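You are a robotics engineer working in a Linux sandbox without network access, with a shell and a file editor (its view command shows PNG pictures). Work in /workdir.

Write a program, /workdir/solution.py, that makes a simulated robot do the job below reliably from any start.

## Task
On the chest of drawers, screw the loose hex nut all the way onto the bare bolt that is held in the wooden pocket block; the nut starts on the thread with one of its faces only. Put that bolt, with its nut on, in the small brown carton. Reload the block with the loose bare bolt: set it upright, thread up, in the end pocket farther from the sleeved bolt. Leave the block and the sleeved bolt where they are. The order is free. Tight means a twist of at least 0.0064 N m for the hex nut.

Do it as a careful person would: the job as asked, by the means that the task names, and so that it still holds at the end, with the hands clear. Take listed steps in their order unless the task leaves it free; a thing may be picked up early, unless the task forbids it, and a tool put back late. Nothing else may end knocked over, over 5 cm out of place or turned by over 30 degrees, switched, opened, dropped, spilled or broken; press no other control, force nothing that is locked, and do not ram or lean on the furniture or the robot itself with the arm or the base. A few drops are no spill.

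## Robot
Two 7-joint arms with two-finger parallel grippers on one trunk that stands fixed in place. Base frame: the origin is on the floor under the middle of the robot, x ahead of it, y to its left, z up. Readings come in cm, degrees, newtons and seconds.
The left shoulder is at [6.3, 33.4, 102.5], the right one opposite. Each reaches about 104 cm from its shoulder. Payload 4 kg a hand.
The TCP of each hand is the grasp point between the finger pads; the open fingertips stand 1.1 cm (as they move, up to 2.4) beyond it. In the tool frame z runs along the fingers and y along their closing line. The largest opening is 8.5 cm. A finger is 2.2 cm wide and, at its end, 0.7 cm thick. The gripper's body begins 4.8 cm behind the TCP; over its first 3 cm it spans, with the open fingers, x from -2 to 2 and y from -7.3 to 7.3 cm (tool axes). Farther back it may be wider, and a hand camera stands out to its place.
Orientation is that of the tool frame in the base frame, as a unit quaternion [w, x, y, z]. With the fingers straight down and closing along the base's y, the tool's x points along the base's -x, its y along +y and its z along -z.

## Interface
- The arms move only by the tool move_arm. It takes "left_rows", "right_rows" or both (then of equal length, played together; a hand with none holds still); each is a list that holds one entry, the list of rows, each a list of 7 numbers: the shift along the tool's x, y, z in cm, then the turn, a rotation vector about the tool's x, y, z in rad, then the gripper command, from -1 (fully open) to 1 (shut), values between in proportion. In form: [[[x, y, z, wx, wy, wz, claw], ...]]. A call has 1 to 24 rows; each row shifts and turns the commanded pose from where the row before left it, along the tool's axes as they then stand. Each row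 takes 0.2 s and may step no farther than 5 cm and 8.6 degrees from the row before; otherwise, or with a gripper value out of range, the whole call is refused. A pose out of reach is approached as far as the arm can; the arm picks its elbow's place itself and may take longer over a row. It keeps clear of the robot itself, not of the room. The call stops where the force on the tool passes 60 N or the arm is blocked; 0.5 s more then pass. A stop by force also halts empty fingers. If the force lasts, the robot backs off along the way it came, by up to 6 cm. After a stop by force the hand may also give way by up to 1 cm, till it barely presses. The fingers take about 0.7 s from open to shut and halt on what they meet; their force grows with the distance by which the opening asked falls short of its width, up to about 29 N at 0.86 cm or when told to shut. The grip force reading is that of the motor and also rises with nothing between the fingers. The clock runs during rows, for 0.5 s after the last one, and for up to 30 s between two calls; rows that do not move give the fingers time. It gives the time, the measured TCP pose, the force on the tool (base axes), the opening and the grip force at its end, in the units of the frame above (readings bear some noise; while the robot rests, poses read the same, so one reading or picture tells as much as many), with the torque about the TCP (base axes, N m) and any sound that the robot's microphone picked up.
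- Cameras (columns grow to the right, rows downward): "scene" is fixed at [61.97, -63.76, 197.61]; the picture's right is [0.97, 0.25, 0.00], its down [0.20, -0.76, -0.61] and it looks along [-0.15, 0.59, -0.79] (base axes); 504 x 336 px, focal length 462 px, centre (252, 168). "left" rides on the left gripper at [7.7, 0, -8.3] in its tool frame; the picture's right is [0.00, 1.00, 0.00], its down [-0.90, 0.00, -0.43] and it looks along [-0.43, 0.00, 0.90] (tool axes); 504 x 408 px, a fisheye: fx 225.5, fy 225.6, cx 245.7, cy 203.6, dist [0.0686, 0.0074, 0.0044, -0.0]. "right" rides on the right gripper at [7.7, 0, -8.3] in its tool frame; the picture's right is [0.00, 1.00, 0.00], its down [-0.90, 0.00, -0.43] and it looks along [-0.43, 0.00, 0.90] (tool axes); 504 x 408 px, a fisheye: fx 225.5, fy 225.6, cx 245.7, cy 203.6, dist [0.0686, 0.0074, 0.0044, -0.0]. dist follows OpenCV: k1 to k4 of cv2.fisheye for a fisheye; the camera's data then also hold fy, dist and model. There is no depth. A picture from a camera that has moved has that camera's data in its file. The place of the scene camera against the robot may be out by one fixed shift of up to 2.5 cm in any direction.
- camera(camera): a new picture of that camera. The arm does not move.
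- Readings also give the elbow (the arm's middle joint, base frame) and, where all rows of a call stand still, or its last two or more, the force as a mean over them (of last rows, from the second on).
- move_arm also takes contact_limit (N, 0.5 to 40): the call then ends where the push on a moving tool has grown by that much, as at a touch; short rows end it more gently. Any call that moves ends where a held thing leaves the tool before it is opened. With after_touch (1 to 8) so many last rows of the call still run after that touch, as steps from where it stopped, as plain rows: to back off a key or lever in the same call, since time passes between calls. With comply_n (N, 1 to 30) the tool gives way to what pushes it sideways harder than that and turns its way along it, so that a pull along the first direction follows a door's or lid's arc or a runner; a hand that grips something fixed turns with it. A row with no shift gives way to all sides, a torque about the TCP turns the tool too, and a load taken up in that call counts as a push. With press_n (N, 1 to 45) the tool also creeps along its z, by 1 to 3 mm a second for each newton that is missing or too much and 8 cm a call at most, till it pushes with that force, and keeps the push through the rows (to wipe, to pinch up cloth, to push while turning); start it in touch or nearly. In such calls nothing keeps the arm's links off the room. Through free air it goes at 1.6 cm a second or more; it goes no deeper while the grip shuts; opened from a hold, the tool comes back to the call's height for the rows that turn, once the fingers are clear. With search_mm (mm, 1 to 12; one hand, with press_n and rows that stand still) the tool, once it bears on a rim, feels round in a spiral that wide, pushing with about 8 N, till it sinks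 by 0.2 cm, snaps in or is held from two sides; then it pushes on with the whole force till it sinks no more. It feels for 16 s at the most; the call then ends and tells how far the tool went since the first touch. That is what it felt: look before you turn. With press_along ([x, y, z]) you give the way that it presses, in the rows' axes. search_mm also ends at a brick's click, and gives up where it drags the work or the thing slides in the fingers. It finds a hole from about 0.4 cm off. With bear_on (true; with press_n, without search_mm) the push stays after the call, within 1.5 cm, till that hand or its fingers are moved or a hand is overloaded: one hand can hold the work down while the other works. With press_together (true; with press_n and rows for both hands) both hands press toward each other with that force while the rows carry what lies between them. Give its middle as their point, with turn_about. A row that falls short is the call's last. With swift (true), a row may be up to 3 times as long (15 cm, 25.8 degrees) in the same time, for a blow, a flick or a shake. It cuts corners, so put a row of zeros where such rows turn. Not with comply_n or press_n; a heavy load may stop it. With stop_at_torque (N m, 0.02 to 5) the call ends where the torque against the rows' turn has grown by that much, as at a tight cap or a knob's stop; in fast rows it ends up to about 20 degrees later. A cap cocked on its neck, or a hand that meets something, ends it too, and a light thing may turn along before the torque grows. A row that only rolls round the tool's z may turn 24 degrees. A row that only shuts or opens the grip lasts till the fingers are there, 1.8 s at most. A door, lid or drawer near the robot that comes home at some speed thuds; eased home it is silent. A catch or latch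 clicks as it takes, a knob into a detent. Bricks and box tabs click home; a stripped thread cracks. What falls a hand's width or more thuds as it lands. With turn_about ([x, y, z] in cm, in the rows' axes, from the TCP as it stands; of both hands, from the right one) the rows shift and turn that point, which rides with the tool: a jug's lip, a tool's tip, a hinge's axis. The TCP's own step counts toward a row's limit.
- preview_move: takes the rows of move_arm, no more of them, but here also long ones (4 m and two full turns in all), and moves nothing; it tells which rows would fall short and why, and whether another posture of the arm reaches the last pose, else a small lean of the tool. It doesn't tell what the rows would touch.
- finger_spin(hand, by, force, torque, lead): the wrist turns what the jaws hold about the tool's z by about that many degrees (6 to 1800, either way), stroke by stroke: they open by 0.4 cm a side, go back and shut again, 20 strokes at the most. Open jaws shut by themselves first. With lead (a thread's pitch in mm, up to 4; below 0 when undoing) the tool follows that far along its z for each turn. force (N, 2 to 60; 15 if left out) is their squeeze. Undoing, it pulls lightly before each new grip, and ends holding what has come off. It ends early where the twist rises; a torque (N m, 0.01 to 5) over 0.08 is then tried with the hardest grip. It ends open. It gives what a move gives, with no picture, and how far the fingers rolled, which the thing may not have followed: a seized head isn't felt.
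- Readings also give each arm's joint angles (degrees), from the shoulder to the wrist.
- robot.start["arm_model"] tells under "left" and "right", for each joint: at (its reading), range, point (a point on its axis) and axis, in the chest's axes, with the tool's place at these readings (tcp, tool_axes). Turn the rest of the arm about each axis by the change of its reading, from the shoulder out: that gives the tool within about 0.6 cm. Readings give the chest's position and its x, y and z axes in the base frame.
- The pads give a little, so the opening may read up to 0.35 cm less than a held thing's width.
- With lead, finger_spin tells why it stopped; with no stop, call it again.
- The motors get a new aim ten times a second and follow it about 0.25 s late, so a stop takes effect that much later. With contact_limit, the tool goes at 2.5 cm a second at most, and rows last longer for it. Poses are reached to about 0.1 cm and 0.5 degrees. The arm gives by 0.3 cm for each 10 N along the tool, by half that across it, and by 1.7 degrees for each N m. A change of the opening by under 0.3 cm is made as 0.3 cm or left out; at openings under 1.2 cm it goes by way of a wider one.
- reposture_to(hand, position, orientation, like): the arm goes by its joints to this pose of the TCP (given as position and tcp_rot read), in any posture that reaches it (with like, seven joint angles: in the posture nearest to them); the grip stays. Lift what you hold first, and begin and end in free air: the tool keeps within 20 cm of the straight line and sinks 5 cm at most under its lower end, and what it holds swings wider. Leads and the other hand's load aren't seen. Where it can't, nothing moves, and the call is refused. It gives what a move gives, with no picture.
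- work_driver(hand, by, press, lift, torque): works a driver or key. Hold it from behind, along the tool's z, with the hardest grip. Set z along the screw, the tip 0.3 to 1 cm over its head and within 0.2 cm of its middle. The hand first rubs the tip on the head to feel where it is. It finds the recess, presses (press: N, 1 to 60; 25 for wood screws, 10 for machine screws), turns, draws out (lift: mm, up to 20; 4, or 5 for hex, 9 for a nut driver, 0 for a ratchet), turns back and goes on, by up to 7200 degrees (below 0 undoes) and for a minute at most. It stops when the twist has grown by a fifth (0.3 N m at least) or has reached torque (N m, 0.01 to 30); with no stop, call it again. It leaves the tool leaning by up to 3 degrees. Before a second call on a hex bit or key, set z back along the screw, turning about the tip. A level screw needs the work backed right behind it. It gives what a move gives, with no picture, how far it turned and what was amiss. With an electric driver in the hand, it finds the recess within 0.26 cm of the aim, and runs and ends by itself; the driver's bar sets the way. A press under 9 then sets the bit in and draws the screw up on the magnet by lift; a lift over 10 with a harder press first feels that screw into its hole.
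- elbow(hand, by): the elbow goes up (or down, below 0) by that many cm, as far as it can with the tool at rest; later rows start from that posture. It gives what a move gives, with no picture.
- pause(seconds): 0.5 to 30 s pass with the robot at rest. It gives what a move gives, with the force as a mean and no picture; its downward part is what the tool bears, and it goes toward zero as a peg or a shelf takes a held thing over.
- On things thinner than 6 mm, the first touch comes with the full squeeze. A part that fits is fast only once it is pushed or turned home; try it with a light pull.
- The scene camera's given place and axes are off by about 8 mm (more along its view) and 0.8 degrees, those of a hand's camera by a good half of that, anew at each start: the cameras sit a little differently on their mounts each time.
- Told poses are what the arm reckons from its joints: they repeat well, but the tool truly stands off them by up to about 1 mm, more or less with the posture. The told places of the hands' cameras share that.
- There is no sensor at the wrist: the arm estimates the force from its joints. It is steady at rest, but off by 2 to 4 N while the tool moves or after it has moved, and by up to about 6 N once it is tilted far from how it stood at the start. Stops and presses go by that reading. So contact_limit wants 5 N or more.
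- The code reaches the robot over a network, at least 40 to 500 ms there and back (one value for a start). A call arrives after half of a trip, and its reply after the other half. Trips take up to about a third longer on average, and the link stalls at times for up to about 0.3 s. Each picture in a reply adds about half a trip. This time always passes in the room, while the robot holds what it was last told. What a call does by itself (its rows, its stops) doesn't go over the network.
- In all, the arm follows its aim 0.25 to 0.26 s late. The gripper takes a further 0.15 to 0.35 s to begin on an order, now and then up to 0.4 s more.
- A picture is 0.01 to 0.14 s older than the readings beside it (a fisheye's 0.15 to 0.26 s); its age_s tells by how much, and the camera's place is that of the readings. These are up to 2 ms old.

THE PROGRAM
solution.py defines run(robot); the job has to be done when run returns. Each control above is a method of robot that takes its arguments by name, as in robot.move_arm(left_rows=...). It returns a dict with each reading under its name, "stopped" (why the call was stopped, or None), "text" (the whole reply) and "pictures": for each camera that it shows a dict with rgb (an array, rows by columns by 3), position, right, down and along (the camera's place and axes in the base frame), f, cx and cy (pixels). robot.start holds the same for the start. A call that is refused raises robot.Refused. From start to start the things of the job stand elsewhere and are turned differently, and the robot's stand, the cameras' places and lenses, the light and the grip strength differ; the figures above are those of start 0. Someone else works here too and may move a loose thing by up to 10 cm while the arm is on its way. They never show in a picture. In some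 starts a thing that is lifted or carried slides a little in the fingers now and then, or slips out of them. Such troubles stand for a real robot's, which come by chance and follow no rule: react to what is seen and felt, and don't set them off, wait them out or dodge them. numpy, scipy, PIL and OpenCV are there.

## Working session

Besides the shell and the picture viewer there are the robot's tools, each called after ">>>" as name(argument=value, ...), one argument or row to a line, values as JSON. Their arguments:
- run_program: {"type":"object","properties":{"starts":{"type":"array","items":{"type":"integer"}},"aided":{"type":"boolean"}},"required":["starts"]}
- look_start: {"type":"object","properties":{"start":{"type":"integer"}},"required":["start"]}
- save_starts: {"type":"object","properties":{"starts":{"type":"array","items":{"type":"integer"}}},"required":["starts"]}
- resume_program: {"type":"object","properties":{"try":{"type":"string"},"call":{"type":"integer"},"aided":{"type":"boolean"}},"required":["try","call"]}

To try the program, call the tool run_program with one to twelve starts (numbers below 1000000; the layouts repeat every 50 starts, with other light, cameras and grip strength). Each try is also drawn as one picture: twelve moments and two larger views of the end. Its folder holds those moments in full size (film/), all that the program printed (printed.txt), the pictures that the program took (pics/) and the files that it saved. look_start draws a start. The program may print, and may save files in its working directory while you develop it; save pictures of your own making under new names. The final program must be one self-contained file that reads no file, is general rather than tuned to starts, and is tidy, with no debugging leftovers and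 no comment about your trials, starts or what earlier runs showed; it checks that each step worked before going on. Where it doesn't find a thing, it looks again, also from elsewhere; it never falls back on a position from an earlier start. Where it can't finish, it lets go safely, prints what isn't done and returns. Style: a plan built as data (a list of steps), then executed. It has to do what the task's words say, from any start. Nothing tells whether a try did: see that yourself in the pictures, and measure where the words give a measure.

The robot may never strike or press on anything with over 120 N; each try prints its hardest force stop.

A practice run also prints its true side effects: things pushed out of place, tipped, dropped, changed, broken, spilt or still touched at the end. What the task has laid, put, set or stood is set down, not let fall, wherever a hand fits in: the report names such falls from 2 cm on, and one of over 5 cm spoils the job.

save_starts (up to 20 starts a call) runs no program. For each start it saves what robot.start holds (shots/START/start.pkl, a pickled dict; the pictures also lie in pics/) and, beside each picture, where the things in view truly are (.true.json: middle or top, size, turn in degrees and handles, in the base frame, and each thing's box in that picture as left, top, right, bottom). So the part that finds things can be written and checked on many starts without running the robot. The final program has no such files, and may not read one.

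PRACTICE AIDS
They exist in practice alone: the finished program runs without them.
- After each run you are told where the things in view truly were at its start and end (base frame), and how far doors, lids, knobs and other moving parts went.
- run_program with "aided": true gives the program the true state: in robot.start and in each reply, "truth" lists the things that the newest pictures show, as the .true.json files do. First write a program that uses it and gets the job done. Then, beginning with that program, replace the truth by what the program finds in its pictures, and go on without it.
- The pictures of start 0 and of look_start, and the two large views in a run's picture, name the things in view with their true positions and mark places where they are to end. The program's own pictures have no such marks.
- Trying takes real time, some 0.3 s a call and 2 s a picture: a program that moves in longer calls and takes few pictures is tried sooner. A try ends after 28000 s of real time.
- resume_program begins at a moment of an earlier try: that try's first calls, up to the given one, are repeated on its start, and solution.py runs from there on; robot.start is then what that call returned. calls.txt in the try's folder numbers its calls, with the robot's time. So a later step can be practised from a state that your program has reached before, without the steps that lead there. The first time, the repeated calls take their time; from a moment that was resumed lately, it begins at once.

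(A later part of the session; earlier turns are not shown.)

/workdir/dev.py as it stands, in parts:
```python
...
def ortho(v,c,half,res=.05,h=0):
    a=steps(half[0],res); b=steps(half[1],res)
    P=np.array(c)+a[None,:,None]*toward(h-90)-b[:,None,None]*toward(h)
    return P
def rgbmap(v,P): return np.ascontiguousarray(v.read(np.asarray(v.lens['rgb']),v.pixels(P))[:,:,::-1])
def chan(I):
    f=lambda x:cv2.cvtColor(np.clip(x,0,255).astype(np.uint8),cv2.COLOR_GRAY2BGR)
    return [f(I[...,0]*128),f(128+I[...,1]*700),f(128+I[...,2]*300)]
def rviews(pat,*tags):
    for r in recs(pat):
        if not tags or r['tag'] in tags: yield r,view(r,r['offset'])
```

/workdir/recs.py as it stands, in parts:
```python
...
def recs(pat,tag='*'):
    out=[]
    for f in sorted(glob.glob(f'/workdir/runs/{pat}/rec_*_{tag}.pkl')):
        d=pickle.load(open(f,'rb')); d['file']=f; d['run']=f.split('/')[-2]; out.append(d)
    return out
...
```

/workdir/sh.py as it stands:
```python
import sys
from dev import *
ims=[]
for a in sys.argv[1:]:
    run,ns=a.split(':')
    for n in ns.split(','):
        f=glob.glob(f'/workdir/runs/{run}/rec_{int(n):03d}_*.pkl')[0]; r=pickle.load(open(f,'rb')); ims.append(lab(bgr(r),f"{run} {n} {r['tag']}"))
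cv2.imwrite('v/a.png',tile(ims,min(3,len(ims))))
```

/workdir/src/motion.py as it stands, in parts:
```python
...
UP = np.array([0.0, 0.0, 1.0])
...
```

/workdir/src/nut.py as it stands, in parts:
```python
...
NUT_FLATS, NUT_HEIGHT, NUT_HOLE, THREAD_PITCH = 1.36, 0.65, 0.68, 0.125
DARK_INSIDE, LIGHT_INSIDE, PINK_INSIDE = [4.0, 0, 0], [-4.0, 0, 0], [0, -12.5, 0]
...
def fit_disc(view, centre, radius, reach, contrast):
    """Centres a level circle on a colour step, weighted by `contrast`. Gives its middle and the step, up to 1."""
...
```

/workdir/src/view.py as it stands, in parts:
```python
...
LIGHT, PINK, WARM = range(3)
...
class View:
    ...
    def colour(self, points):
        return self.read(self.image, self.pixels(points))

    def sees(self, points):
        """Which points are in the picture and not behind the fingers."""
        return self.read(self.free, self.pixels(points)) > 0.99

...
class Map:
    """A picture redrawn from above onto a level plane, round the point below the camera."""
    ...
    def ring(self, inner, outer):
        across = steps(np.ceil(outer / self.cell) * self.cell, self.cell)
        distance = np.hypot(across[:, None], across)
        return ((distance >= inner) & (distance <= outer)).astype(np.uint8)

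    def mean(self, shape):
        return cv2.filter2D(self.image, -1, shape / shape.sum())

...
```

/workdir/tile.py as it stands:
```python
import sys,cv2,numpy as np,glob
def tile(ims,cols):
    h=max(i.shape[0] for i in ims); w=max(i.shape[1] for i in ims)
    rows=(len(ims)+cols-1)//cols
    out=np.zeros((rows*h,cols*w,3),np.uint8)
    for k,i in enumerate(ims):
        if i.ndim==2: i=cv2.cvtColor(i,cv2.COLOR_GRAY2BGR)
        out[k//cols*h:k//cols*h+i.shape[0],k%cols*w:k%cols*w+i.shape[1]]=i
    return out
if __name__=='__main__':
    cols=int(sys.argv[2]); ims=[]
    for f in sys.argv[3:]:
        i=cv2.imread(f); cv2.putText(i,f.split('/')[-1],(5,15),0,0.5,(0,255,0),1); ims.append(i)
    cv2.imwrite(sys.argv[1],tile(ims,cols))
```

>>> run_program(
  starts=[313,314,317,320,323,325,329,331],
  aided=true,
)

```text
start 313: the program ran to its end; ended at 483 s after 200 calls; force stops 0; side effects: none; picture: runs/024_start313/film.png
truly, at the start (base frame, cm): cone bolt middle [61.2, -14.5, 99.4], turned 135.0 degrees; small carton middle [63.6, 14.5, 97.5], turned 56.0 degrees; cone bolt middle [55.4, -23.6, 95.5], turned -45.0 degrees; first pocket of the block top [61.2, -14.5, 96.2], turned 135.0 degrees; flat washer middle [50.6, -3.9, 102.1], turned -165.0 degrees; expansion sleeve middle [50.6, -3.9, 99.5], turned -165.0 degrees; pocket block middle [52.3, -5.6, 96.2], turned 135.0 degrees; hex nut middle [62.9, -2.1, 95.3], turned 45.0 degrees; desk fan plug middle [80.5, 9.8, 109.0], turned -45.0 degrees
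truly, at the end (base frame, cm): cone bolt middle [64.0, 14.5, 96.0], turned -39.0 degrees; small carton middle [63.6, 14.5, 97.5], turned 56.0 degrees; cone bolt middle [61.5, -14.5, 99.4], turned 90.0 degrees; first pocket of the block top [61.4, -14.6, 96.2], turned 135.0 degrees; flat washer middle [50.8, -4.0, 102.0], turned -165.0 degrees; hex nut middle [62.4, 12.0, 96.1], turned -33.0 degrees; expansion sleeve middle [50.8, -4.0, 99.5], turned -165.0 degrees; sleeved and washered bolt middle [50.8, -4.0, 99.4], turned -165.0 degrees; pocket block middle [52.6, -5.8, 96.2], turned 135.0 degrees
truly, parts that move: desk fan vanes turns from 0 (shut) to 180 (open) degrees: 0 at the start, 0 to 0 on the way, 0 at the end; top chest drawer slides from 0 (shut) to 343 (open) mm: 0 at the start, 0 to 0 on the way, 0 at the end; desk fan speed dial turns from 0 (shut) to 120 (open) degrees: 0 at the start, 0 to 0 on the way, 0 at the end; second chest drawer slides from 0 (shut) to 343 (open) mm: 0 at the start, 0 to 0 on the way, 0 at the end
MODE full
The job is done.

start 314: the program ran to its end; ended at 233 s after 138 calls; force stops 0; side effects: none; picture: runs/024_start314/film.png
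truly, at the start (base frame, cm): cone bolt middle [68.2, -7.4, 99.4], turned 135.0 degrees; small carton middle [68.1, 20.2, 97.5], turned -8.0 degrees; cone bolt middle [62.5, -16.5, 95.5], turned -45.0 degrees; first pocket of the block top [68.2, -7.4, 96.2], turned 135.0 degrees; flat washer middle [57.6, 3.2, 102.1], turned -165.0 degrees; expansion sleeve middle [57.6, 3.2, 99.5], turned -165.0 degrees; pocket block middle [59.4, 1.4, 96.2], turned 135.0 degrees; hex nut middle [70.0, 5.0, 95.3], turned 45.0 degrees
truly, at the end (base frame, cm): cone bolt middle [68.2, -7.4, 99.4], turned 135.0 degrees; small carton middle [68.1, 20.2, 97.5], turned -8.0 degrees; cone bolt middle [62.5, -16.5, 95.5], turned -45.0 degrees; first pocket of the block top [68.2, -7.4, 96.2], turned 135.0 degrees; flat washer middle [57.6, 3.2, 102.0], turned -165.0 degrees; expansion sleeve middle [57.6, 3.2, 99.5], turned -165.0 degrees; pocket block middle [59.4, 1.4, 96.2], turned 135.0 degrees
truly, parts that move: top chest drawer slides from 0 (shut) to 343 (open) mm: 0 at the start, 0 to 0 on the way, 0 at the end; desk fan speed dial turns from 0 (shut) to 120 (open) degrees: 0 at the start, 0 to 0 on the way, 0 at the end; desk fan vanes turns from 0 (shut) to 180 (open) degrees: 0 at the start, 0 to 0 on the way, 0 at the end; second chest drawer slides from 0 (shut) to 343 (open) mm: 0 at the start, 0 to 0 on the way, 0 at the end
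MODE flip
Could not start the nut on the bare bolt: the nut is not in the right hand.
Could not pick up the nut: the nut is nowhere to be seen.
Could not pick up the nut: the nut is nowhere to be seen.
Could not pick up the nut: the nut is nowhere to be seen.
Could not pick up the nut: the nut is nowhere to be seen.
Could not pick up the nut: the nut is nowhere to be seen.
Not done: pick up the nut; start the nut on the bare bolt; screw the nut home

start 317: the program ran to its end; ended at 203 s after 128 calls; force stops 0; side effects: none; picture: runs/024_start317/film.png
truly, at the start (base frame, cm): cone bolt middle [57.6, -10.9, 99.4], turned 135.0 degrees; small carton middle [55.6, 18.1, 97.5], turned -56.0 degrees; cone bolt middle [51.9, -20.1, 95.5], turned -45.0 degrees; first pocket of the block top [57.6, -10.9, 96.2], turned 135.0 degrees; flat washer middle [47.0, -0.3, 102.1], turned -165.0 degrees; expansion sleeve middle [47.0, -0.3, 99.5], turned -165.0 degrees; pocket block middle [48.8, -2.1, 96.2], turned 135.0 degrees; hex nut middle [59.4, 1.4, 95.3], turned 45.0 degrees; desk fan plug middle [76.9, 13.3, 109.0], turned -45.0 degrees
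truly, at the end (base frame, cm): cone bolt middle [57.6, -10.9, 99.4], turned 135.0 degrees; small carton middle [55.6, 18.1, 97.5], turned -56.0 degrees; cone bolt middle [51.9, -20.1, 95.5], turned -45.0 degrees; first pocket of the block top [57.6, -10.9, 96.2], turned 135.0 degrees; flat washer middle [47.0, -0.3, 102.1], turned -165.0 degrees; expansion sleeve middle [47.0, -0.3, 99.5], turned -165.0 degrees; pocket block middle [48.8, -2.1, 96.2], turned 135.0 degrees; hex nut middle [56.6, -3.8, 95.3], turned 77.0 degrees; desk fan plug middle [76.9, 13.3, 109.0], turned -45.0 degrees
truly, parts that move: desk fan vanes turns from 0 (shut) to 180 (open) degrees: 0 at the start, 0 to 0 on the way, 0 at the end; desk fan speed dial turns from 0 (shut) to 120 (open) degrees: 0 at the start, 0 to 0 on the way, 0 at the end; top chest drawer slides from 0 (shut) to 343 (open) mm: 0 at the start, 0 to 0 on the way, 0 at the end; second chest drawer slides from 0 (shut) to 343 (open) mm: 0 at the start, 0 to 0 on the way, 0 at the end
MODE nutdrop -8 6 14
Could not start the nut on the bare bolt: the nut is not in the right hand.
Could not pick up the nut: the nut is nowhere to be seen.
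Could not pick up the nut: the nut is nowhere to be seen.
Could not pick up the nut: the nut is nowhere to be seen.
Could not pick up the nut: the nut is nowhere to be seen.
Could not pick up the nut: the nut is nowhere to be seen.
Not done: pick up the nut; start the nut on the bare bolt; screw the nut home

start 320: the program ran to its end; ended at 233 s after 137 calls; force stops 0; side effects: none; picture: runs/024_start320/film.png
truly, at the start (base frame, cm): cone bolt middle [68.2, -14.5, 99.4], turned 135.0 degrees; small carton middle [64.0, 16.9, 97.5], turned 45.0 degrees; cone bolt middle [62.5, -23.6, 95.5], turned -45.0 degrees; first pocket of the block top [68.2, -14.5, 96.2], turned 135.0 degrees; expansion sleeve middle [57.6, -3.9, 99.5], turned -165.0 degrees; pocket block middle [59.4, -5.6, 96.2], turned 135.0 degrees; hex nut middle [70.0, -2.1, 95.3], turned 45.0 degrees
truly, at the end (base frame, cm): cone bolt middle [68.2, -14.5, 99.4], turned 135.0 degrees; small carton middle [64.0, 16.9, 97.5], turned 45.0 degrees; cone bolt middle [62.5, -23.6, 95.5], turned -45.0 degrees; first pocket of the block top [68.2, -14.5, 96.2], turned 135.0 degrees; flat washer middle [57.6, -3.9, 102.1], turned -165.0 degrees; expansion sleeve middle [57.6, -3.9, 99.5], turned -165.0 degrees; pocket block middle [59.4, -5.6, 96.2], turned 135.0 degrees
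truly, parts that move: top chest drawer slides from 0 (shut) to 343 (open) mm: 0 at the start, 0 to 0 on the way, 0 at the end; desk fan speed dial turns from 0 (shut) to 120 (open) degrees: 0 at the start, 0 to 0 on the way, 0 at the end; desk fan vanes turns from 0 (shut) to 180 (open) degrees: 0 at the start, 0 to 0 on the way, 0 at the end; second chest drawer slides from 0 (shut) to 343 (open) mm: 0 at the start, 0 to 0 on the way, 0 at the end
MODE nutlay -6 4.8 0
Could not pick up the nut: the nut is nowhere to be seen.
Could not pick up the nut: the nut is nowhere to be seen.
Could not pick up the nut: the nut is nowhere to be seen.
Could not pick up the nut: the nut is nowhere to be seen.
Could not pick up the nut: the nut is nowhere to be seen.
Not done: pick up the nut; start the nut on the bare bolt; screw the nut home

start 323: the program ran to its end; ended at 186 s after 83 calls; force stops 0; side effects: none; picture: runs/024_start323/film.png
truly, at the start (base frame, cm): cone bolt middle [68.2, -14.5, 99.4], turned 135.0 degrees; small carton middle [54.0, 20.2, 97.5], turned -135.0 degrees; cone bolt middle [62.5, -23.6, 95.5], turned -45.0 degrees; first pocket of the block top [68.2, -14.5, 96.2], turned 135.0 degrees; flat washer middle [57.6, -3.9, 102.1], turned -165.0 degrees; expansion sleeve middle [57.6, -3.9, 99.5], turned -165.0 degrees; pocket block middle [59.4, -5.6, 96.2], turned 135.0 degrees
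truly, at the end (base frame, cm): cone bolt middle [69.6, -7.5, 95.7], turned -165.0 degrees; small carton middle [54.0, 20.2, 97.5], turned -135.0 degrees; cone bolt middle [62.5, -23.6, 95.5], turned -45.0 degrees; first pocket of the block top [68.0, -14.5, 96.2], turned 135.0 degrees; flat washer middle [57.5, -3.8, 102.0], turned -165.0 degrees; expansion sleeve middle [57.5, -3.8, 99.5], turned -165.0 degrees; sleeved and washered bolt middle [57.5, -3.8, 99.4], turned -165.0 degrees; pocket block middle [59.2, -5.6, 96.2], turned 135.0 degrees
truly, parts that move: top chest drawer slides from 0 (shut) to 343 (open) mm: 0 at the start, 0 to 0 on the way, 0 at the end; desk fan speed dial turns from 0 (shut) to 120 (open) degrees: 0 at the start, 0 to 0 on the way, 0 at the end; desk fan vanes turns from 0 (shut) to 180 (open) degrees: 0 at the start, 0 to 0 on the way, 0 at the end; second chest drawer slides from 0 (shut) to 343 (open) mm: 0 at the start, 0 to 0 on the way, 0 at the end
MODE boltdrop 0 9 14
Could not lay the bolt in the carton: the bolt does not show in the carton.
Could not take the bolt with its nut: the left hand has no room there.
Could not take the bolt with its nut: the left hand has no room there.
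Could not take the bolt with its nut: the left hand has no room there.
Could not take the bolt with its nut: the left hand has no room there.
Could not take the bolt with its nut: the left hand has no room there.
Not done: take the bolt with its nut; lay the bolt in the carton

start 325: the program ran to its end; ended at 438 s after 219 calls; force stops 0; side effects: none; picture: runs/024_start325/film.png
truly, at the start (base frame, cm): cone bolt middle [64.7, -18.0, 99.4], turned 135.0 degrees; small carton middle [68.4, 13.5, 97.5], turned 111.0 degrees; cone bolt middle [59.0, -27.2, 95.5], turned -45.0 degrees; first pocket of the block top [64.7, -18.0, 96.2], turned 135.0 degrees; expansion sleeve middle [54.1, -7.4, 99.5], turned -165.0 degrees; pocket block middle [55.9, -9.2, 96.2], turned 135.0 degrees; hex nut middle [66.5, -5.6, 95.3], turned 45.0 degrees
truly, at the end (base frame, cm): cone bolt middle [73.4, -27.5, 95.6], turned -136.0 degrees; small carton middle [68.4, 13.5, 97.5], turned 111.0 degrees; cone bolt middle [59.0, -27.2, 95.5], turned -45.0 degrees; first pocket of the block top [64.7, -18.1, 96.2], turned 135.0 degrees; flat washer middle [54.1, -7.4, 102.0], turned -165.0 degrees; expansion sleeve middle [54.1, -7.4, 99.5], turned -165.0 degrees; sleeved and washered bolt middle [54.1, -7.4, 99.4], turned -165.0 degrees; pocket block middle [55.9, -9.2, 96.2], turned 135.0 degrees; hex nut middle [71.2, -24.9, 95.7], turned -139.0 degrees
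truly, parts that move: top chest drawer slides from 0 (shut) to 343 (open) mm: 0 at the start, 0 to 0 on the way, 0 at the end; desk fan speed dial turns from 0 (shut) to 120 (open) degrees: 0 at the start, 0 to 0 on the way, 0 at the end; desk fan vanes turns from 0 (shut) to 180 (open) degrees: 0 at the start, 0 to 0 on the way, 0 at the end; second chest drawer slides from 0 (shut) to 343 (open) mm: 0 at the start, 0 to 0 on the way, 0 at the end
MODE boltdrop -9 4 14
Could not lay the bolt in the carton: the bolt does not show in the carton.
Could not take the bolt with its nut: the bolt with its nut is nowhere to be seen.
Could not take the bolt with its nut: the bolt with its nut is nowhere to be seen.
Could not take the bolt with its nut: the bolt with its nut is nowhere to be seen.
Could not take the bolt with its nut: the bolt with its nut is nowhere to be seen.
Could not take the bolt with its nut: the bolt with its nut is nowhere to be seen.
Not done: take the bolt with its nut; lay the bolt in the carton

start 329: the program ran to its end; ended at 420 s after 217 calls; force stops 0; side effects: none; picture: runs/024_start329/film.png
truly, at the start (base frame, cm): cone bolt middle [68.2, -7.4, 99.4], turned 135.0 degrees; small carton middle [61.8, 27.2, 97.5], turned 47.0 degrees; cone bolt middle [62.5, -16.5, 95.5], turned -45.0 degrees; first pocket of the block top [68.2, -7.4, 96.2], turned 135.0 degrees; flat washer middle [57.6, 3.2, 102.1], turned -165.0 degrees; expansion sleeve middle [57.6, 3.2, 99.5], turned -165.0 degrees; pocket block middle [59.4, 1.4, 96.2], turned 135.0 degrees; hex nut middle [70.0, 5.0, 95.3], turned 45.0 degrees
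truly, at the end (base frame, cm): cone bolt middle [61.7, 27.3, 96.0], turned -43.0 degrees; small carton middle [61.8, 27.2, 97.5], turned 47.0 degrees; cone bolt middle [60.8, -7.9, 96.7], turned 99.0 degrees; first pocket of the block top [68.2, -7.3, 96.2], turned 135.0 degrees; hex nut middle [59.3, 25.0, 96.1], turned -45.0 degrees; flat washer middle [57.6, 3.3, 102.0], turned -165.0 degrees; expansion sleeve middle [57.6, 3.3, 99.5], turned -165.0 degrees; sleeved and washered bolt middle [57.6, 3.3, 99.4], turned -165.0 degrees; pocket block middle [59.3, 1.5, 96.2], turned 135.0 degrees
truly, parts that move: top chest drawer slides from 0 (shut) to 343 (open) mm: 0 at the start, 0 to 0 on the way, 0 at the end; desk fan speed dial turns from 0 (shut) to 120 (open) degrees: 0 at the start, 0 to 0 on the way, 0 at the end; desk fan vanes turns from 0 (shut) to 180 (open) degrees: 0 at the start, 0 to 0 on the way, 0 at the end; second chest drawer slides from 0 (shut) to 343 (open) mm: 0 at the start, 0 to 0 on the way, 0 at the end
MODE loosedrop -8 -6 14
Could not stand the loose bolt in the end pocket: the loose bolt is not in the right hand.
Could not pick up the loose bolt: the loose bolt is nowhere to be seen.
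Could not pick up the loose bolt: the loose bolt is nowhere to be seen.
Could not pick up the loose bolt: the loose bolt is nowhere to be seen.
Could not pick up the loose bolt: the loose bolt is nowhere to be seen.
Could not pick up the loose bolt: the loose bolt is nowhere to be seen.
Not done: pick up the loose bolt; stand the loose bolt in the end pocket; check that it stands upright

start 331: the program ran to its end; ended at 221 s after 110 calls; force stops 0; side effects: bolt was dropped, not set down; picture: runs/024_start331/film.png
truly, at the start (base frame, cm): cone bolt middle [68.2, -7.4, 99.4], turned 135.0 degrees; small carton middle [57.8, 21.6, 97.5], turned -93.0 degrees; cone bolt middle [62.5, -16.5, 95.5], turned -45.0 degrees; first pocket of the block top [68.2, -7.4, 96.2], turned 135.0 degrees; flat washer middle [57.6, 3.2, 102.1], turned -165.0 degrees; expansion sleeve middle [57.6, 3.2, 99.5], turned -165.0 degrees; pocket block middle [59.4, 1.4, 96.2], turned 135.0 degrees; hex nut middle [70.0, 5.0, 95.3], turned 45.0 degrees
truly, at the end (base frame, cm): cone bolt middle [58.2, 21.8, 96.0], turned -91.0 degrees; small carton middle [57.8, 21.6, 97.5], turned -93.0 degrees; cone bolt middle [60.7, -12.6, 95.5], turned 44.0 degrees; first pocket of the block top [68.2, -7.4, 96.2], turned 135.0 degrees; hex nut middle [54.9, 21.9, 96.1], turned -92.0 degrees; flat washer middle [57.6, 3.2, 102.0], turned -165.0 degrees; expansion sleeve middle [57.6, 3.2, 99.5], turned -165.0 degrees; sleeved and washered bolt middle [57.6, 3.2, 99.4], turned -165.0 degrees; pocket block middle [59.4, 1.4, 96.2], turned 135.0 degrees
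truly, parts that move: top chest drawer slides from 0 (shut) to 343 (open) mm: 0 at the start, 0 to 0 on the way, 0 at the end; desk fan speed dial turns from 0 (shut) to 120 (open) degrees: 0 at the start, 0 to 0 on the way, 0 at the end; desk fan vanes turns from 0 (shut) to 180 (open) degrees: 0 at the start, 0 to 0 on the way, 0 at the end; second chest drawer slides from 0 (shut) to 343 (open) mm: 0 at the start, 0 to 0 on the way, 0 at the end
MODE looselay -10 -8 140
Could not pick up the loose bolt: the right arm did not get there: out of reach.
Could not pick up the loose bolt: the loose bolt is nowhere to be seen.
Could not pick up the loose bolt: the loose bolt is nowhere to be seen.
Could not pick up the loose bolt: the loose bolt is nowhere to be seen.
Could not pick up the loose bolt: the loose bolt is nowhere to be seen.
Not done: pick up the loose bolt; stand the loose bolt in the end pocket; check that it stands upright
```

```bash
cd /workdir && for s in 314 317 320; do echo "=========== $s"; sed -n '/INJECT/,$p' runs/024_start$s/log.txt | cut -c1-200 | head -48; done
```

```text
=========== 314
  INJECT flip
    feel False at=[61.36 -3.8  97.51] goal=[61.35 -3.79 97.11] F=[-2.2 -0.4  5. ] gap=1.37
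    feel True at=[61.61 -3.26 97.4 ] goal=[61.61 -3.25 96.51] F=[-1.3 -0.3  1. ] gap=2.6
    feel False at=[61.51 -3.48 97.39] goal=[61.48 -3.52 97.41] F=[-1.1  0.2  0.5] gap=1.37
  INJECTED
Could not start the nut on the bare bolt: the nut is not in the right hand.
== pick up the nut t=88.7 real=131 calls=36
   * hex nut -> [61.6, -3.2, 97.7] 65.0 180
  look 7 pick_nut-pick tcp=[ 67.21 -10.32 108.97] gap=2.6
    lying ()
  look 8 pick_nut-pick tcp=[ 55.69  -0.21 109.02] gap=2.6
    lying ()
  look 9 pick_nut-pick tcp=[ 53.03 -18.02 108.99] gap=2.6
    lying ()
  look 10 pick_nut-pick tcp=[ 67.36  -0.37 108.89] gap=2.6
    lying ()
  look 11 pick_nut-pick tcp=[ 55.5   10.83 109.06] gap=2.6
    lying ()
  look 12 pick_nut-pick tcp=[ 39.67  -5.69 108.91] gap=2.6
    lying ()
  look 13 pick_nut-pick tcp=[ 54.59  26.27 109.  ] gap=2.6
    lying ()
  look 14 pick_nut-pick tcp=[ 67.43  16.19 108.97] gap=2.6
    lying ()
  look 15 pick_nut-pick tcp=[ 40.48  12.   108.91] gap=2.6
    lying ()
Could not pick up the nut: the nut is nowhere to be seen.
== pick up the nut t=116.2 real=164 calls=46
  look 16 pick_nut-pick tcp=[ 40.5   11.98 109.  ] gap=2.6
    lying ()
  look 17 pick_nut-pick tcp=[ 55.6   -0.22 109.14] gap=2.6
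    lying ()
  look 18 pick_nut-pick tcp=[ 53.   -18.07 108.93] gap=2.6
    lying ()
  look 19 pick_nut-pick tcp=[ 67.22  -0.25 109.03] gap=2.6
    lying ()
  look 20 pick_nut-pick tcp=[ 55.53  10.87 109.1 ] gap=2.6
    lying ()
  look 21 pick_nut-pick tcp=[ 39.9   -5.77 109.03] gap=2.6
    lying ()
  look 22 pick_nut-pick tcp=[ 54.42  26.31 108.96] gap=2.6
    lying ()
  look 23 pick_nut-pick tcp=[ 67.41  16.22 109.05] gap=2.6
    lying ()
  look 24 pick_nut-pick tcp=[ 40.5   12.08 108.94] gap=2.6
    lying ()
Could not pick up the nut: the nut is nowhere to be seen.
== pick up the nut t=143.8 real=199 calls=56
=========== 317
  INJECT nutdrop -8 6 14
    ! [] ['heard: thud']
  INJECTED
Could not start the nut on the bare bolt: the nut is not in the right hand.
== pick up the nut t=51.2 real=77 calls=24
   * hex nut -> [56.6, -3.8, 95.3] 77.0 0
  look 7 pick_nut-pick tcp=[ 56.75 -13.95 109.  ] gap=2.58
    lying ()
  look 8 pick_nut-pick tcp=[ 45.2   -4.11 109.06] gap=2.58
    lying ()
  look 9 pick_nut-pick tcp=[ 42.39 -21.69 109.02] gap=2.58
    lying ()
  look 10 pick_nut-pick tcp=[ 56.61  -4.05 108.91] gap=2.58
    lying ()
  look 11 pick_nut-pick tcp=[ 45.35   6.9  109.06] gap=2.58
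    lying ()
  look 12 pick_nut-pick tcp=[ 29.75  -9.9  109.  ] gap=2.58
    lying ()
  look 13 pick_nut-pick tcp=[ 44.45  22.45 109.05] gap=2.58
    lying ()
  look 14 pick_nut-pick tcp=[ 57.07  12.1  109.05] gap=2.58
    lying ()
  look 15 pick_nut-pick tcp=[ 67.39   2.12 109.01] gap=2.58
    lying ()
  look 16 pick_nut-pick tcp=[ 30.72   8.19 109.05] gap=2.58
    lying ()
Could not pick up the nut: the nut is nowhere to be seen.
== pick up the nut t=82.9 real=121 calls=35
  look 17 pick_nut-pick tcp=[ 30.68   8.06 109.05] gap=2.58
    lying ()
  look 18 pick_nut-pick tcp=[ 45.25  -4.07 109.04] gap=2.58
    lying ()
  look 19 pick_nut-pick tcp=[ 42.35 -21.59 108.9 ] gap=2.58
    lying ()
  look 20 pick_nut-pick tcp=[ 56.84  -4.3  108.96] gap=2.58
    lying ()
  look 21 pick_nut-pick tcp=[ 45.42   6.98 109.03] gap=2.58
    lying ()
  look 22 pick_nut-pick tcp=[ 29.6   -9.78 109.12] gap=2.58
    lying ()
  look 23 pick_nut-pick tcp=[ 44.63  22.32 108.98] gap=2.58
    lying ()
  look 24 pick_nut-pick tcp=[ 57.13  12.2  109.07] gap=2.58
    lying ()
  look 25 pick_nut-pick tcp=[ 67.36   2.04 108.99] gap=2.58
    lying ()
  look 26 pick_nut-pick tcp=[ 30.69   8.26 109.  ] gap=2.58
    lying ()
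=========== 320
  INJECT nutlay -6 4.8 0
  look 5 seek tcp=[ 56.76 -11.52 108.68] gap=2.59
    lying ([69.86 -2.37 95.6  29.4 ])
  look 6 seek-look_at tcp=[ 62.68  -5.9  108.9 ] gap=2.59
    lying ([ 69.93  -2.25  95.6  -15.42])
    choose (P[69.71 -2.46 94.95] h45 t20 r0)
    feel True at=[69.72 -2.51 94.96] goal=[69.71 -2.46 94.05] F=[-1.1 -0.1  2. ] gap=2.59
    feel True at=[66.77 -6.78 95.07] goal=[66.81 -6.82 94.65] F=[-3.1 -0.3  2. ] gap=1.37
  INJECTED
   * hex nut -> [67.1, -6.4, 95.3] 45.0 0
  look 7 pick_nut-pick tcp=[ 66.88  -6.61 108.92] gap=2.57
    lying ()
  look 8 pick_nut-pick tcp=[ 55.21  -6.8  109.04] gap=2.57
    lying ()
  look 9 pick_nut-pick tcp=[ 52.84 -24.19 108.97] gap=2.57
    lying ()
  look 10 pick_nut-pick tcp=[ 66.92  -6.87 108.8 ] gap=2.57
    lying ()
  look 11 pick_nut-pick tcp=[ 55.25   4.22 109.03] gap=2.57
    lying ()
  look 12 pick_nut-pick tcp=[ 39.16 -12.08 108.99] gap=2.57
    lying ()
  look 13 pick_nut-pick tcp=[ 54.31  19.47 109.  ] gap=2.57
    lying ()
  look 14 pick_nut-pick tcp=[ 67.12   9.4  108.97] gap=2.57
    lying ()
  look 15 pick_nut-pick tcp=[ 77.62  -0.71 108.92] gap=2.57
    lying ()
  look 16 pick_nut-pick tcp=[ 40.     5.27 109.03] gap=2.57
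    lying ()
Could not pick up the nut: the nut is nowhere to be seen.
== pick up the nut t=90.7 real=112 calls=36
  look 17 pick_nut-pick tcp=[ 40.12   5.28 108.92] gap=2.57
    lying ()
  look 18 pick_nut-pick tcp=[ 55.18  -6.75 109.01] gap=2.57
    lying ()
  look 19 pick_nut-pick tcp=[ 52.78 -24.15 108.94] gap=2.57
    lying ()
  look 20 pick_nut-pick tcp=[ 66.95  -6.86 108.87] gap=2.57
    lying ()
  look 21 pick_nut-pick tcp=[ 55.19   4.33 108.96] gap=2.57
    lying ()
  look 22 pick_nut-pick tcp=[ 39.25 -12.13 109.  ] gap=2.57
    lying ()
  look 23 pick_nut-pick tcp=[ 54.32  19.4  108.88] gap=2.57
    lying ()
  look 24 pick_nut-pick tcp=[ 67.03   9.36 109.  ] gap=2.57
    lying ()
```

```bash
cd /workdir && for s in 323 325 329 331; do echo "=========== $s"; sed -n '/INJECT/,$p' runs/024_start$s/log.txt | cut -c1-200 | head -40; done
```

```text
=========== 323
  INJECT boltdrop 0 9 14
  INJECTED
   * B -> [69.6, -7.5, 95.7] -165.0 88
   * hex nut -> [70.4, -10.8, 95.8] -174.0 88
  look 14 lay_bolt-bolt_in_carton tcp=[ 46.41  22.45 109.03] gap=0.0
    metal_in_carton 0.00
Could not lay the bolt in the carton: the bolt does not show in the carton.
== take the bolt with its nut t=167.3 real=237 calls=63
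Could not take the bolt with its nut: the left hand has no room there.
== take the bolt with its nut t=168.8 real=239 calls=64
Could not take the bolt with its nut: the left hand has no room there.
== take the bolt with its nut t=170.2 real=241 calls=65
Could not take the bolt with its nut: the left hand has no room there.
== take the bolt with its nut t=171.6 real=242 calls=66
Could not take the bolt with its nut: the left hand has no room there.
== take the bolt with its nut t=173.1 real=244 calls=67
Could not take the bolt with its nut: the left hand has no room there.
Not done: take the bolt with its nut; lay the bolt in the carton
end t= 186.0
=========== 325
  INJECT boltdrop -9 4 14
    ! [] ['heard: thud, thud']
  INJECTED
   * B -> [73.4, -27.5, 95.6] -136.0 89
   * hex nut -> [71.2, -24.9, 95.7] -139.0 89
  look 12 lay_bolt-bolt_in_carton tcp=[ 60.33  15.33 108.94] gap=0.0
    metal_in_carton 0.00
Could not lay the bolt in the carton: the bolt does not show in the carton.
== take the bolt with its nut t=142.8 real=190 calls=59
    choose (P[ 64.77 -18.13  99.96] h-21 t57 r0)
  look 13 take_bolt-bolt_in_carton tcp=[ 60.33  15.29 109.  ] gap=0.0
    metal_in_carton 0.00
  look 14 take_bolt-pick tcp=[ 60.33  15.29 109.01] gap=2.61
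    lying ()
  look 15 take_bolt-pick tcp=[ 52.35  -1.52 109.01] gap=2.61
    lying ()
  look 16 take_bolt-pick tcp=[ 52.05 -20.1  109.08] gap=2.61
    lying ()
  look 17 take_bolt-pick tcp=[ 64.01  -2.95 109.12] gap=2.61
    lying ()
  look 18 take_bolt-pick tcp=[ 51.1    9.36 109.14] gap=2.61
    lying ()
  look 19 take_bolt-pick tcp=[ 37.42  -5.01 109.16] gap=2.61
    lying ()
  look 20 take_bolt-pick tcp=[ 48.47  23.69 109.03] gap=2.61
    lying ()
  look 21 take_bolt-pick tcp=[ 62.69  13.11 109.12] gap=2.61
    lying ()
  look 22 take_bolt-pick tcp=[ 74.09   2.42 109.  ] gap=2.61
    lying ()
  look 23 take_bolt-pick tcp=[ 35.42  12.55 109.  ] gap=2.61
    lying ()
Could not take the bolt with its nut: the bolt with its nut is nowhere to be seen.
== take the bolt with its nut t=198.7 real=253 calls=77
    choose (P[ 64.77 -18.13  99.96] h-66 t57 r0)
  look 24 take_bolt-bolt_in_carton tcp=[ 60.31  15.38 109.05] gap=0.0
    metal_in_carton 0.00
  look 25 take_bolt-pick tcp=[ 60.31  15.39 109.05] gap=2.61
    lying ()
  look 26 take_bolt-pick tcp=[ 52.39  -1.62 109.04] gap=2.61
=========== 329
  INJECT loosedrop -8 -6 14
    ! [] ['heard: thud']
  INJECTED
    choose (P[69.28 -8.51 99.42] h45 t42 r180)
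Could not stand the loose bolt in the end pocket: the loose bolt is not in the right hand.
== pick up the loose bolt t=226.5 real=283 calls=90
   * L -> [60.8, -7.9, 96.7] 99.0 116
  look 19 pick_loose_bolt-pick tcp=[ 67.78 -10.04 109.06] gap=2.6
    lying ([60.75 -7.37 95.52 42.5 ])
  look 20 pick_loose_bolt-pick tcp=[ 53.39 -10.78 109.01] gap=2.6
    lying ()
  look 21 pick_loose_bolt-pick tcp=[ 55.6   -0.13 109.04] gap=2.6
    lying ()
  look 22 pick_loose_bolt-pick tcp=[ 53.1  -18.08 109.1 ] gap=2.6
    lying ([61.09 -7.46 95.52 34.38])
  look 23 pick_loose_bolt-pick tcp=[ 67.24  -0.29 109.05] gap=2.6
    lying ()
  look 24 pick_loose_bolt-pick tcp=[ 55.62  10.95 109.04] gap=2.6
    lying ()
  look 25 pick_loose_bolt-pick tcp=[ 39.82  -5.72 109.  ] gap=2.6
    lying ()
  look 26 pick_loose_bolt-pick tcp=[ 54.52  26.31 109.13] gap=2.6
    lying ()
  look 27 pick_loose_bolt-pick tcp=[ 67.34  16.15 109.04] gap=2.6
    lying ()
  look 28 pick_loose_bolt-pick tcp=[ 40.38  12.08 109.11] gap=2.6
    lying ()
Could not pick up the loose bolt: the loose bolt is nowhere to be seen.
== pick up the loose bolt t=269.8 real=343 calls=102
  look 29 pick_loose_bolt-pick tcp=[ 40.56  12.06 109.  ] gap=2.6
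    lying ()
  look 30 pick_loose_bolt-pick tcp=[ 55.53  -0.21 109.12] gap=2.6
    lying ([60.9  -8.45 95.52 23.44])
  look 31 pick_loose_bolt-pick tcp=[ 53.58 -11.79 109.05] gap=2.6
    lying ()
  look 32 pick_loose_bolt-pick tcp=[ 53.12 -17.93 108.97] gap=2.6
    lying ([61.06 -7.54 95.52 30.62] [61.06 -7.53 95.52 30.62])
  look 33 pick_loose_bolt-pick tcp=[ 67.14  -0.31 108.94] gap=2.6
    lying ()
  look 34 pick_loose_bolt-pick tcp=[ 55.61  10.91 109.14] gap=2.6
=========== 331
  INJECT looselay -10 -8 140
  look 15 seek tcp=[ 66.28  -9.18 103.24] gap=2.64
    lying ()
  look 16 seek-look_at tcp=[ 55.53  -0.05 109.16] gap=2.64
    lying ([ 62.1  -16.17  95.57  29.38] [ 62.12 -16.17  95.57  29.69])
  look 17 seek-look_at tcp=[ 53.38 -17.61 109.04] gap=2.64
    lying ([ 62.56 -16.42  95.57  44.38] [ 62.56 -16.46  95.57  43.12])
    choose (P[ 62.34 -16.63  95.07] h44 t20 r0)
    feel True at=[ 62.35 -16.61  95.05] goal=[ 62.34 -16.63  94.17] F=[0.6 0.1 2.2] gap=2.64
    ! ['travel'] ['right hand out of reach, approached as far as the arm can: row 14 (row 14: joint 6 at its end (1 is at the shoulder); short by 0.3 cm and 5.0 degrees)']
Could not pick up the loose bolt: the right arm did not get there: out of reach.
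== pick up the loose bolt t=199.0 real=277 calls=79
    ! ['pick'] ['heard: thud']
   * L -> [60.7, -12.6, 95.5] 44.0 92
  look 18 pick_loose_bolt-pick tcp=[ 60.99 -12.91 109.06] gap=2.64
    lying ([ 60.68 -12.97  95.57 128.75] [ 30.98 -29.23  95.57 180.62])
Could not pick up the loose bolt: the loose bolt is nowhere to be seen.
== pick up the loose bolt t=202.8 real=282 calls=81
  look 19 pick_loose_bolt-pick tcp=[ 61.21 -13.05 109.16] gap=2.64
    lying ([ 60.5  -12.85  95.57 135.94])
Could not pick up the loose bolt: the loose bolt is nowhere to be seen.
== pick up the loose bolt t=205.9 real=285 calls=83
  look 20 pick_loose_bolt-pick tcp=[ 61.21 -13.05 109.16] gap=2.64
    lying ([ 60.51 -12.85  95.57 133.12] [ 31.66 -29.47  95.57 178.12])
Could not pick up the loose bolt: the loose bolt is nowhere to be seen.
== pick up the loose bolt t=208.9 real=289 calls=85
  look 21 pick_loose_bolt-pick tcp=[ 61.12 -12.97 108.97] gap=2.64
    lying ([ 60.56 -12.87  95.57 134.38] [ 31.46 -29.27  95.57 179.06])
Could not pick up the loose bolt: the loose bolt is nowhere to be seen.
Not done: pick up the loose bolt; stand the loose bolt in the end pocket; check that it stands upright
end t= 221.1
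```

```bash
cd /workdir && python sh.py 024_start314:7,8 024_start317:7,8 024_start320:8 024_start329:20
```

```text
(no output)
```

View /workdir/v/a.png

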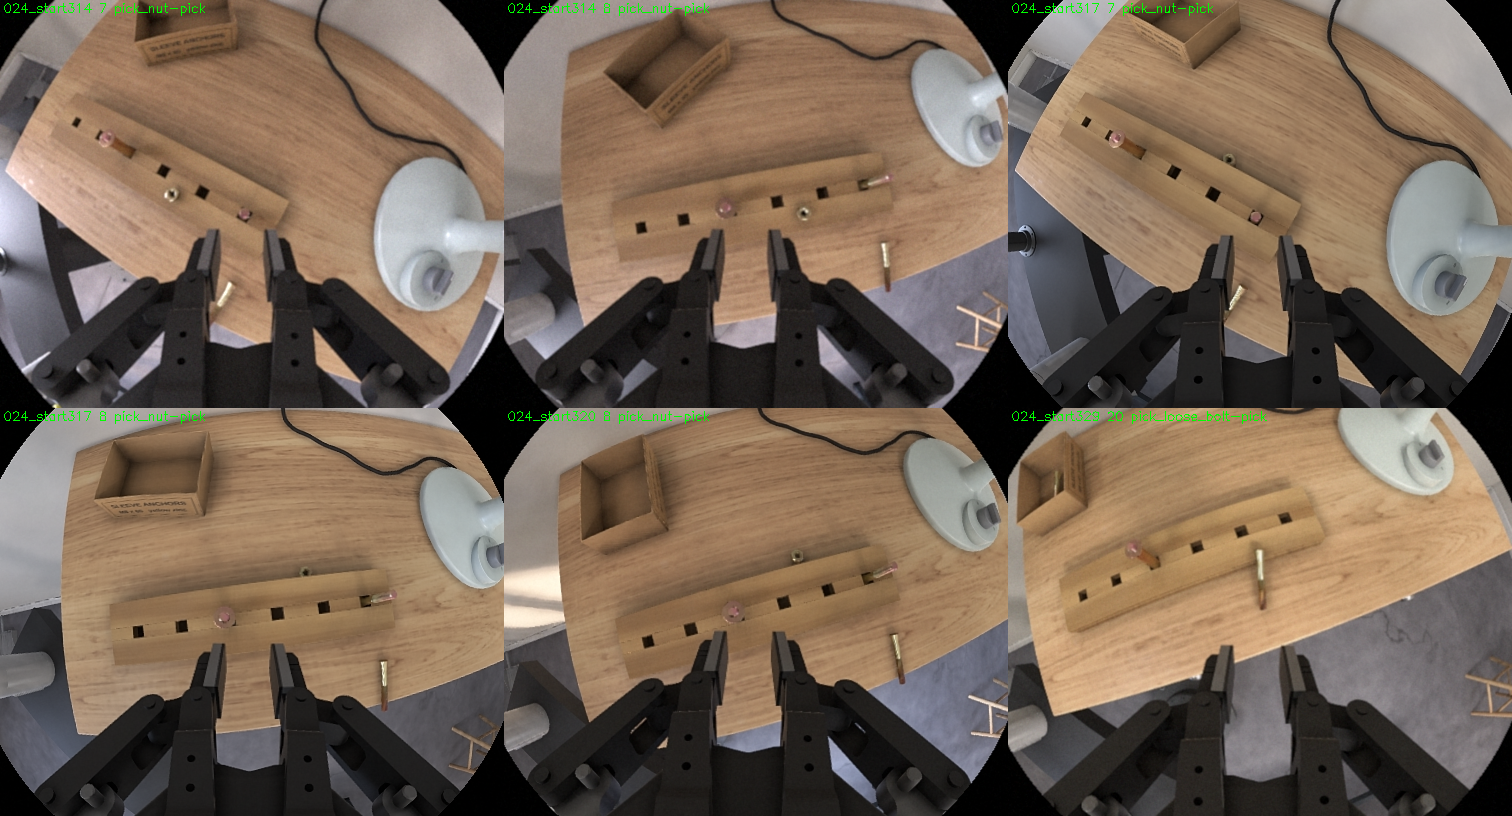

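```bash
cd /workdir && cat recs.py && cat > t14.py <<'EOF'
from dev import *
from src.job import *
np.set_printoptions(precision=2,suppress=True,linewidth=200)
def cues(view,level):
    plane = Map(view, level + NUT_HEIGHT, 0.12)
    hole, face, disc, ground = (plane.mean(plane.ring(*radii)) for radii in ((0, 0.2), (0.45, 0.7), (0, 0.7), (0, 0.4)))
    around = plane.ring(1.45, 1.6)
    lightest = cv2.dilate(ground[..., LIGHT], around) + 0.05
    return plane,np.array([(cv2.erode(disc[..., PINK], around) - disc[..., PINK]) / 0.025,
            (1 - hole[..., LIGHT] / (face[..., LIGHT] + 0.05)) / 0.3,
            (cv2.erode(ground[..., LIGHT], around) / lightest - 0.4) / 0.3,
            (face[..., LIGHT] / lightest - 0.3) / 0.3])
ims=[]
for s in (314,317,320):
  for r,v in rviews(f'024_start{s}'):
    if r['tag'] in('pick_nut-pick',):
        n=np.array(r['known']['hex nut']['centre']); lv=97.4 if n[2]>97 else 95.
        if not v.sees(n[None]+0*UP)[0] or len([i for i in ims if i[0]==s])>=8: continue
        pl,c=cues(v,lv); m=np.linalg.norm(pl.points[...,:2]-n[:2],axis=-1)<0.8
        if not m.any(): continue
        sc=np.where(m,np.minimum(c[1],c[3]),-9); i=np.unravel_index(sc.argmax(),sc.shape)
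        print(s,v.place-n,c[:,i[0],i[1]],fit_disc(v,pl.points[i],NUT_HOLE/2,.4,DARK_INSIDE)[1])
        P=ortho(v,np.r_[n[:2],lv+.65],(3,3),.04,45); ims.append((s,np.vstack([rgbmap(v,P)]+chan(v.colour(P))[1:])))
cv2.imwrite('v/a.png',tile([i[1] for i in ims],12))
EOF
python t14.py
```

```text
import pickle,glob,numpy as np,cv2,sys
from tile import tile
def recs(pat,tag='*'):
    out=[]
    for f in sorted(glob.glob(f'/workdir/runs/{pat}/rec_*_{tag}.pkl')):
        d=pickle.load(open(f,'rb')); d['file']=f; d['run']=f.split('/')[-2]; out.append(d)
    return out
def lab(im,t):
    im=np.ascontiguousarray(im); cv2.putText(im,t,(3,12),0,0.42,(0,255,0),1); return im
def bgr(d): return np.ascontiguousarray(np.asarray(d['pic']['rgb'])[:,:,::-1]).astype(np.uint8)
def crop(d,x0=166,y0=150,w=160,h=140,k=2.4): return cv2.resize(bgr(d)[y0:y0+h,x0:x0+w],None,fx=k,fy=k,interpolation=cv2.INTER_CUBIC)
314 [-12.12  -3.96  24.9 ] [1.7  1.36 1.56 1.97] 0.9031310430816852
314 [-4.68 -3.26 25.23] [1.31 1.65 1.46 2.17] 0.9389985323135059
314 [-0.1  -0.39 17.3 ] [1.31 2.38 1.34 2.2 ] 0.9536618475227487
314 [ 6.56 -4.93 22.89] [-0.02  2.26  1.13  2.73] 0.994284479279002
314 [-3.78  4.15 22.96] [0.06 2.32 1.41 2.41] 0.9848697577661015
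314 [ -6.21 -14.41  22.95] [0.02 1.23 1.2  2.04] 0.808239571716522
314 [ 8.01  3.67 22.82] [-0.18  2.3   1.15  2.27] 0.9915136463087684
314 [-19.96  -1.22  22.86] [-0.15  0.64  1.06  1.77] 0.5076798935874952
317 [-12.05  -4.    24.86] [1.26 1.99 1.62 2.09] 0.9835206637829093
317 [-4.65 -2.93 25.2 ] [1.   2.23 1.6  2.2 ] 0.9862833171485498
317 [-0.02  0.09 17.09] [1.01 2.42 1.38 2.11] 0.9743953777492428
317 [ 0.96 -7.54 25.07] [-0.31  2.54  0.55  1.44] 0.973344515728227
317 [-9.19  1.34 25.1 ] [-0.39  2.35  0.68  1.42] 0.9701665389736405
317 [-11.74 -16.91  25.07] [-0.79  0.4   1.35  1.87] 0.29240109297814054
317 [ 2.42  1.21 24.97] [-0.33  1.5   0.1   1.32] 0.8786887537805408
317 [-9.43 12.64 25.16] [-0.07  1.5  -0.05  1.39] 0.9288670706510689
320 [ 2.61  2.51 24.4 ] [ 0.58  1.59 -0.39  1.34] 0.8653286932923742
320 [-10.08   0.53  24.99] [-0.08  1.81  0.65  1.58] 0.9513903253039391
320 [-12.23 -17.42  24.97] [-0.46  0.64  1.31  1.94] 0.45514356072539075
320 [ 1.7   0.37 24.78] [ 0.42  1.8  -0.05  1.48] 0.8859008532022731
320 [-10.25  11.83  25.03] [0.72 2.11 0.07 2.26] 0.973409626360611
320 [-26.18  -4.57  24.98] [-0.57  0.75  1.26  1.94] 0.5849881705204911
320 [-11.37  27.29  24.96] [ 0.99  1.34 -0.36  2.36] 0.9124799504117027
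320 [12.4   6.54 24.9 ] [ 0.96  2.13 -0.7   1.11] 0.5525237682101273
```

View /workdir/v/a.png

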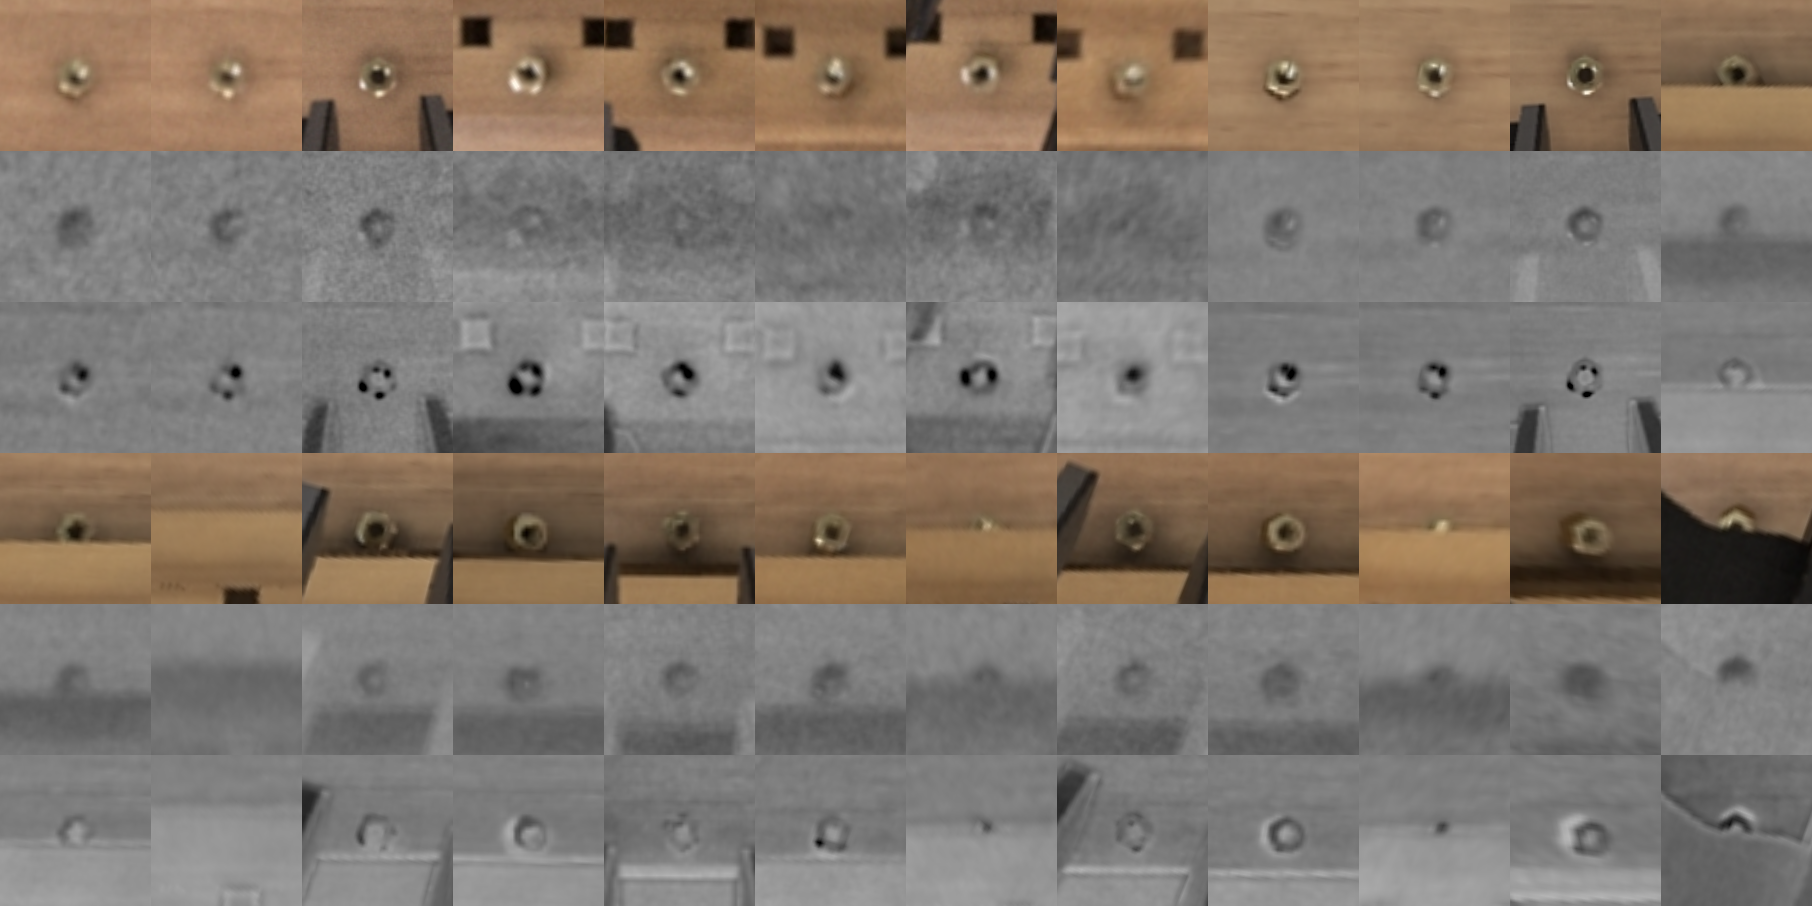

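```bash
cd /workdir && nproc && python - <<'EOF'
from dev import *
C=collections.Counter()
for r in recs('02[0-9]*'): C[r['run'][:3],r['tag'],bool(r['known'])]+=1
for k in sorted(C): print(k,C[k])
EOF
```

```text
2
('021', 'find_block', True) 2
('021', 'find_carton-calibrate', True) 4
('021', 'find_carton-seek', True) 7
('021', 'lay_bolt', True) 2
('021', 'lay_bolt-look_from', True) 2
('021', 'measure_block-calibrate', True) 4
('021', 'measure_block-look_from', True) 3
('021', 'pick_loose_bolt', True) 2
('021', 'pick_loose_bolt-seek', True) 4
('021', 'pick_nut', True) 2
('021', 'pick_nut-seek', True) 4
('021', 'stand_bolt', True) 2
('021', 'stand_bolt-look_from', True) 2
('021', 'start_nut', True) 2
('021', 'start_nut-nut_has_caught', True) 2
('022', 'find_block', False) 12
('022', 'find_carton-calibrate', False) 24
('022', 'find_carton-seek', False) 12
('022', 'lay_bolt', False) 12
('022', 'lay_bolt-look_from', False) 12
('022', 'measure_block-calibrate', False) 24
('022', 'measure_block-look_from', False) 14
('022', 'measure_pocket', False) 24
('022', 'pick_loose_bolt', False) 12
('022', 'pick_loose_bolt-seek', False) 12
('022', 'pick_nut', False) 12
('022', 'pick_nut-seek', False) 24
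('022', 'stand_bolt-foot_in_hand', False) 12
('022', 'stand_bolt-look_from', False) 12
('022', 'start_nut', False) 12
('022', 'start_nut-nut_has_caught', False) 12
('024', 'check_bolt-look_at', True) 1
('024', 'find_carton-calibrate', True) 10
('024', 'find_carton-seek', True) 5
('024', 'lay_bolt-bolt_in_carton', True) 5
('024', 'lay_bolt-lower_into_carton', True) 3
('024', 'measure_block-calibrate', True) 16
('024', 'measure_block-look_at', True) 10
('024', 'measure_pocket', True) 3
('024', 'pick_loose_bolt-pick', True) 63
('024', 'pick_nut-pick', True) 163
('024', 'seek', True) 2
('024', 'seek-look_at', True) 3
('024', 'stand_bolt-foot_in_hand', True) 1
('024', 'start_nut-aim_nut', True) 5
('024', 'start_nut-nut_has_caught', True) 5
('024', 'survey', True) 8
('024', 'take_bolt-bolt_in_carton', True) 5
('024', 'take_bolt-pick', True) 50
```

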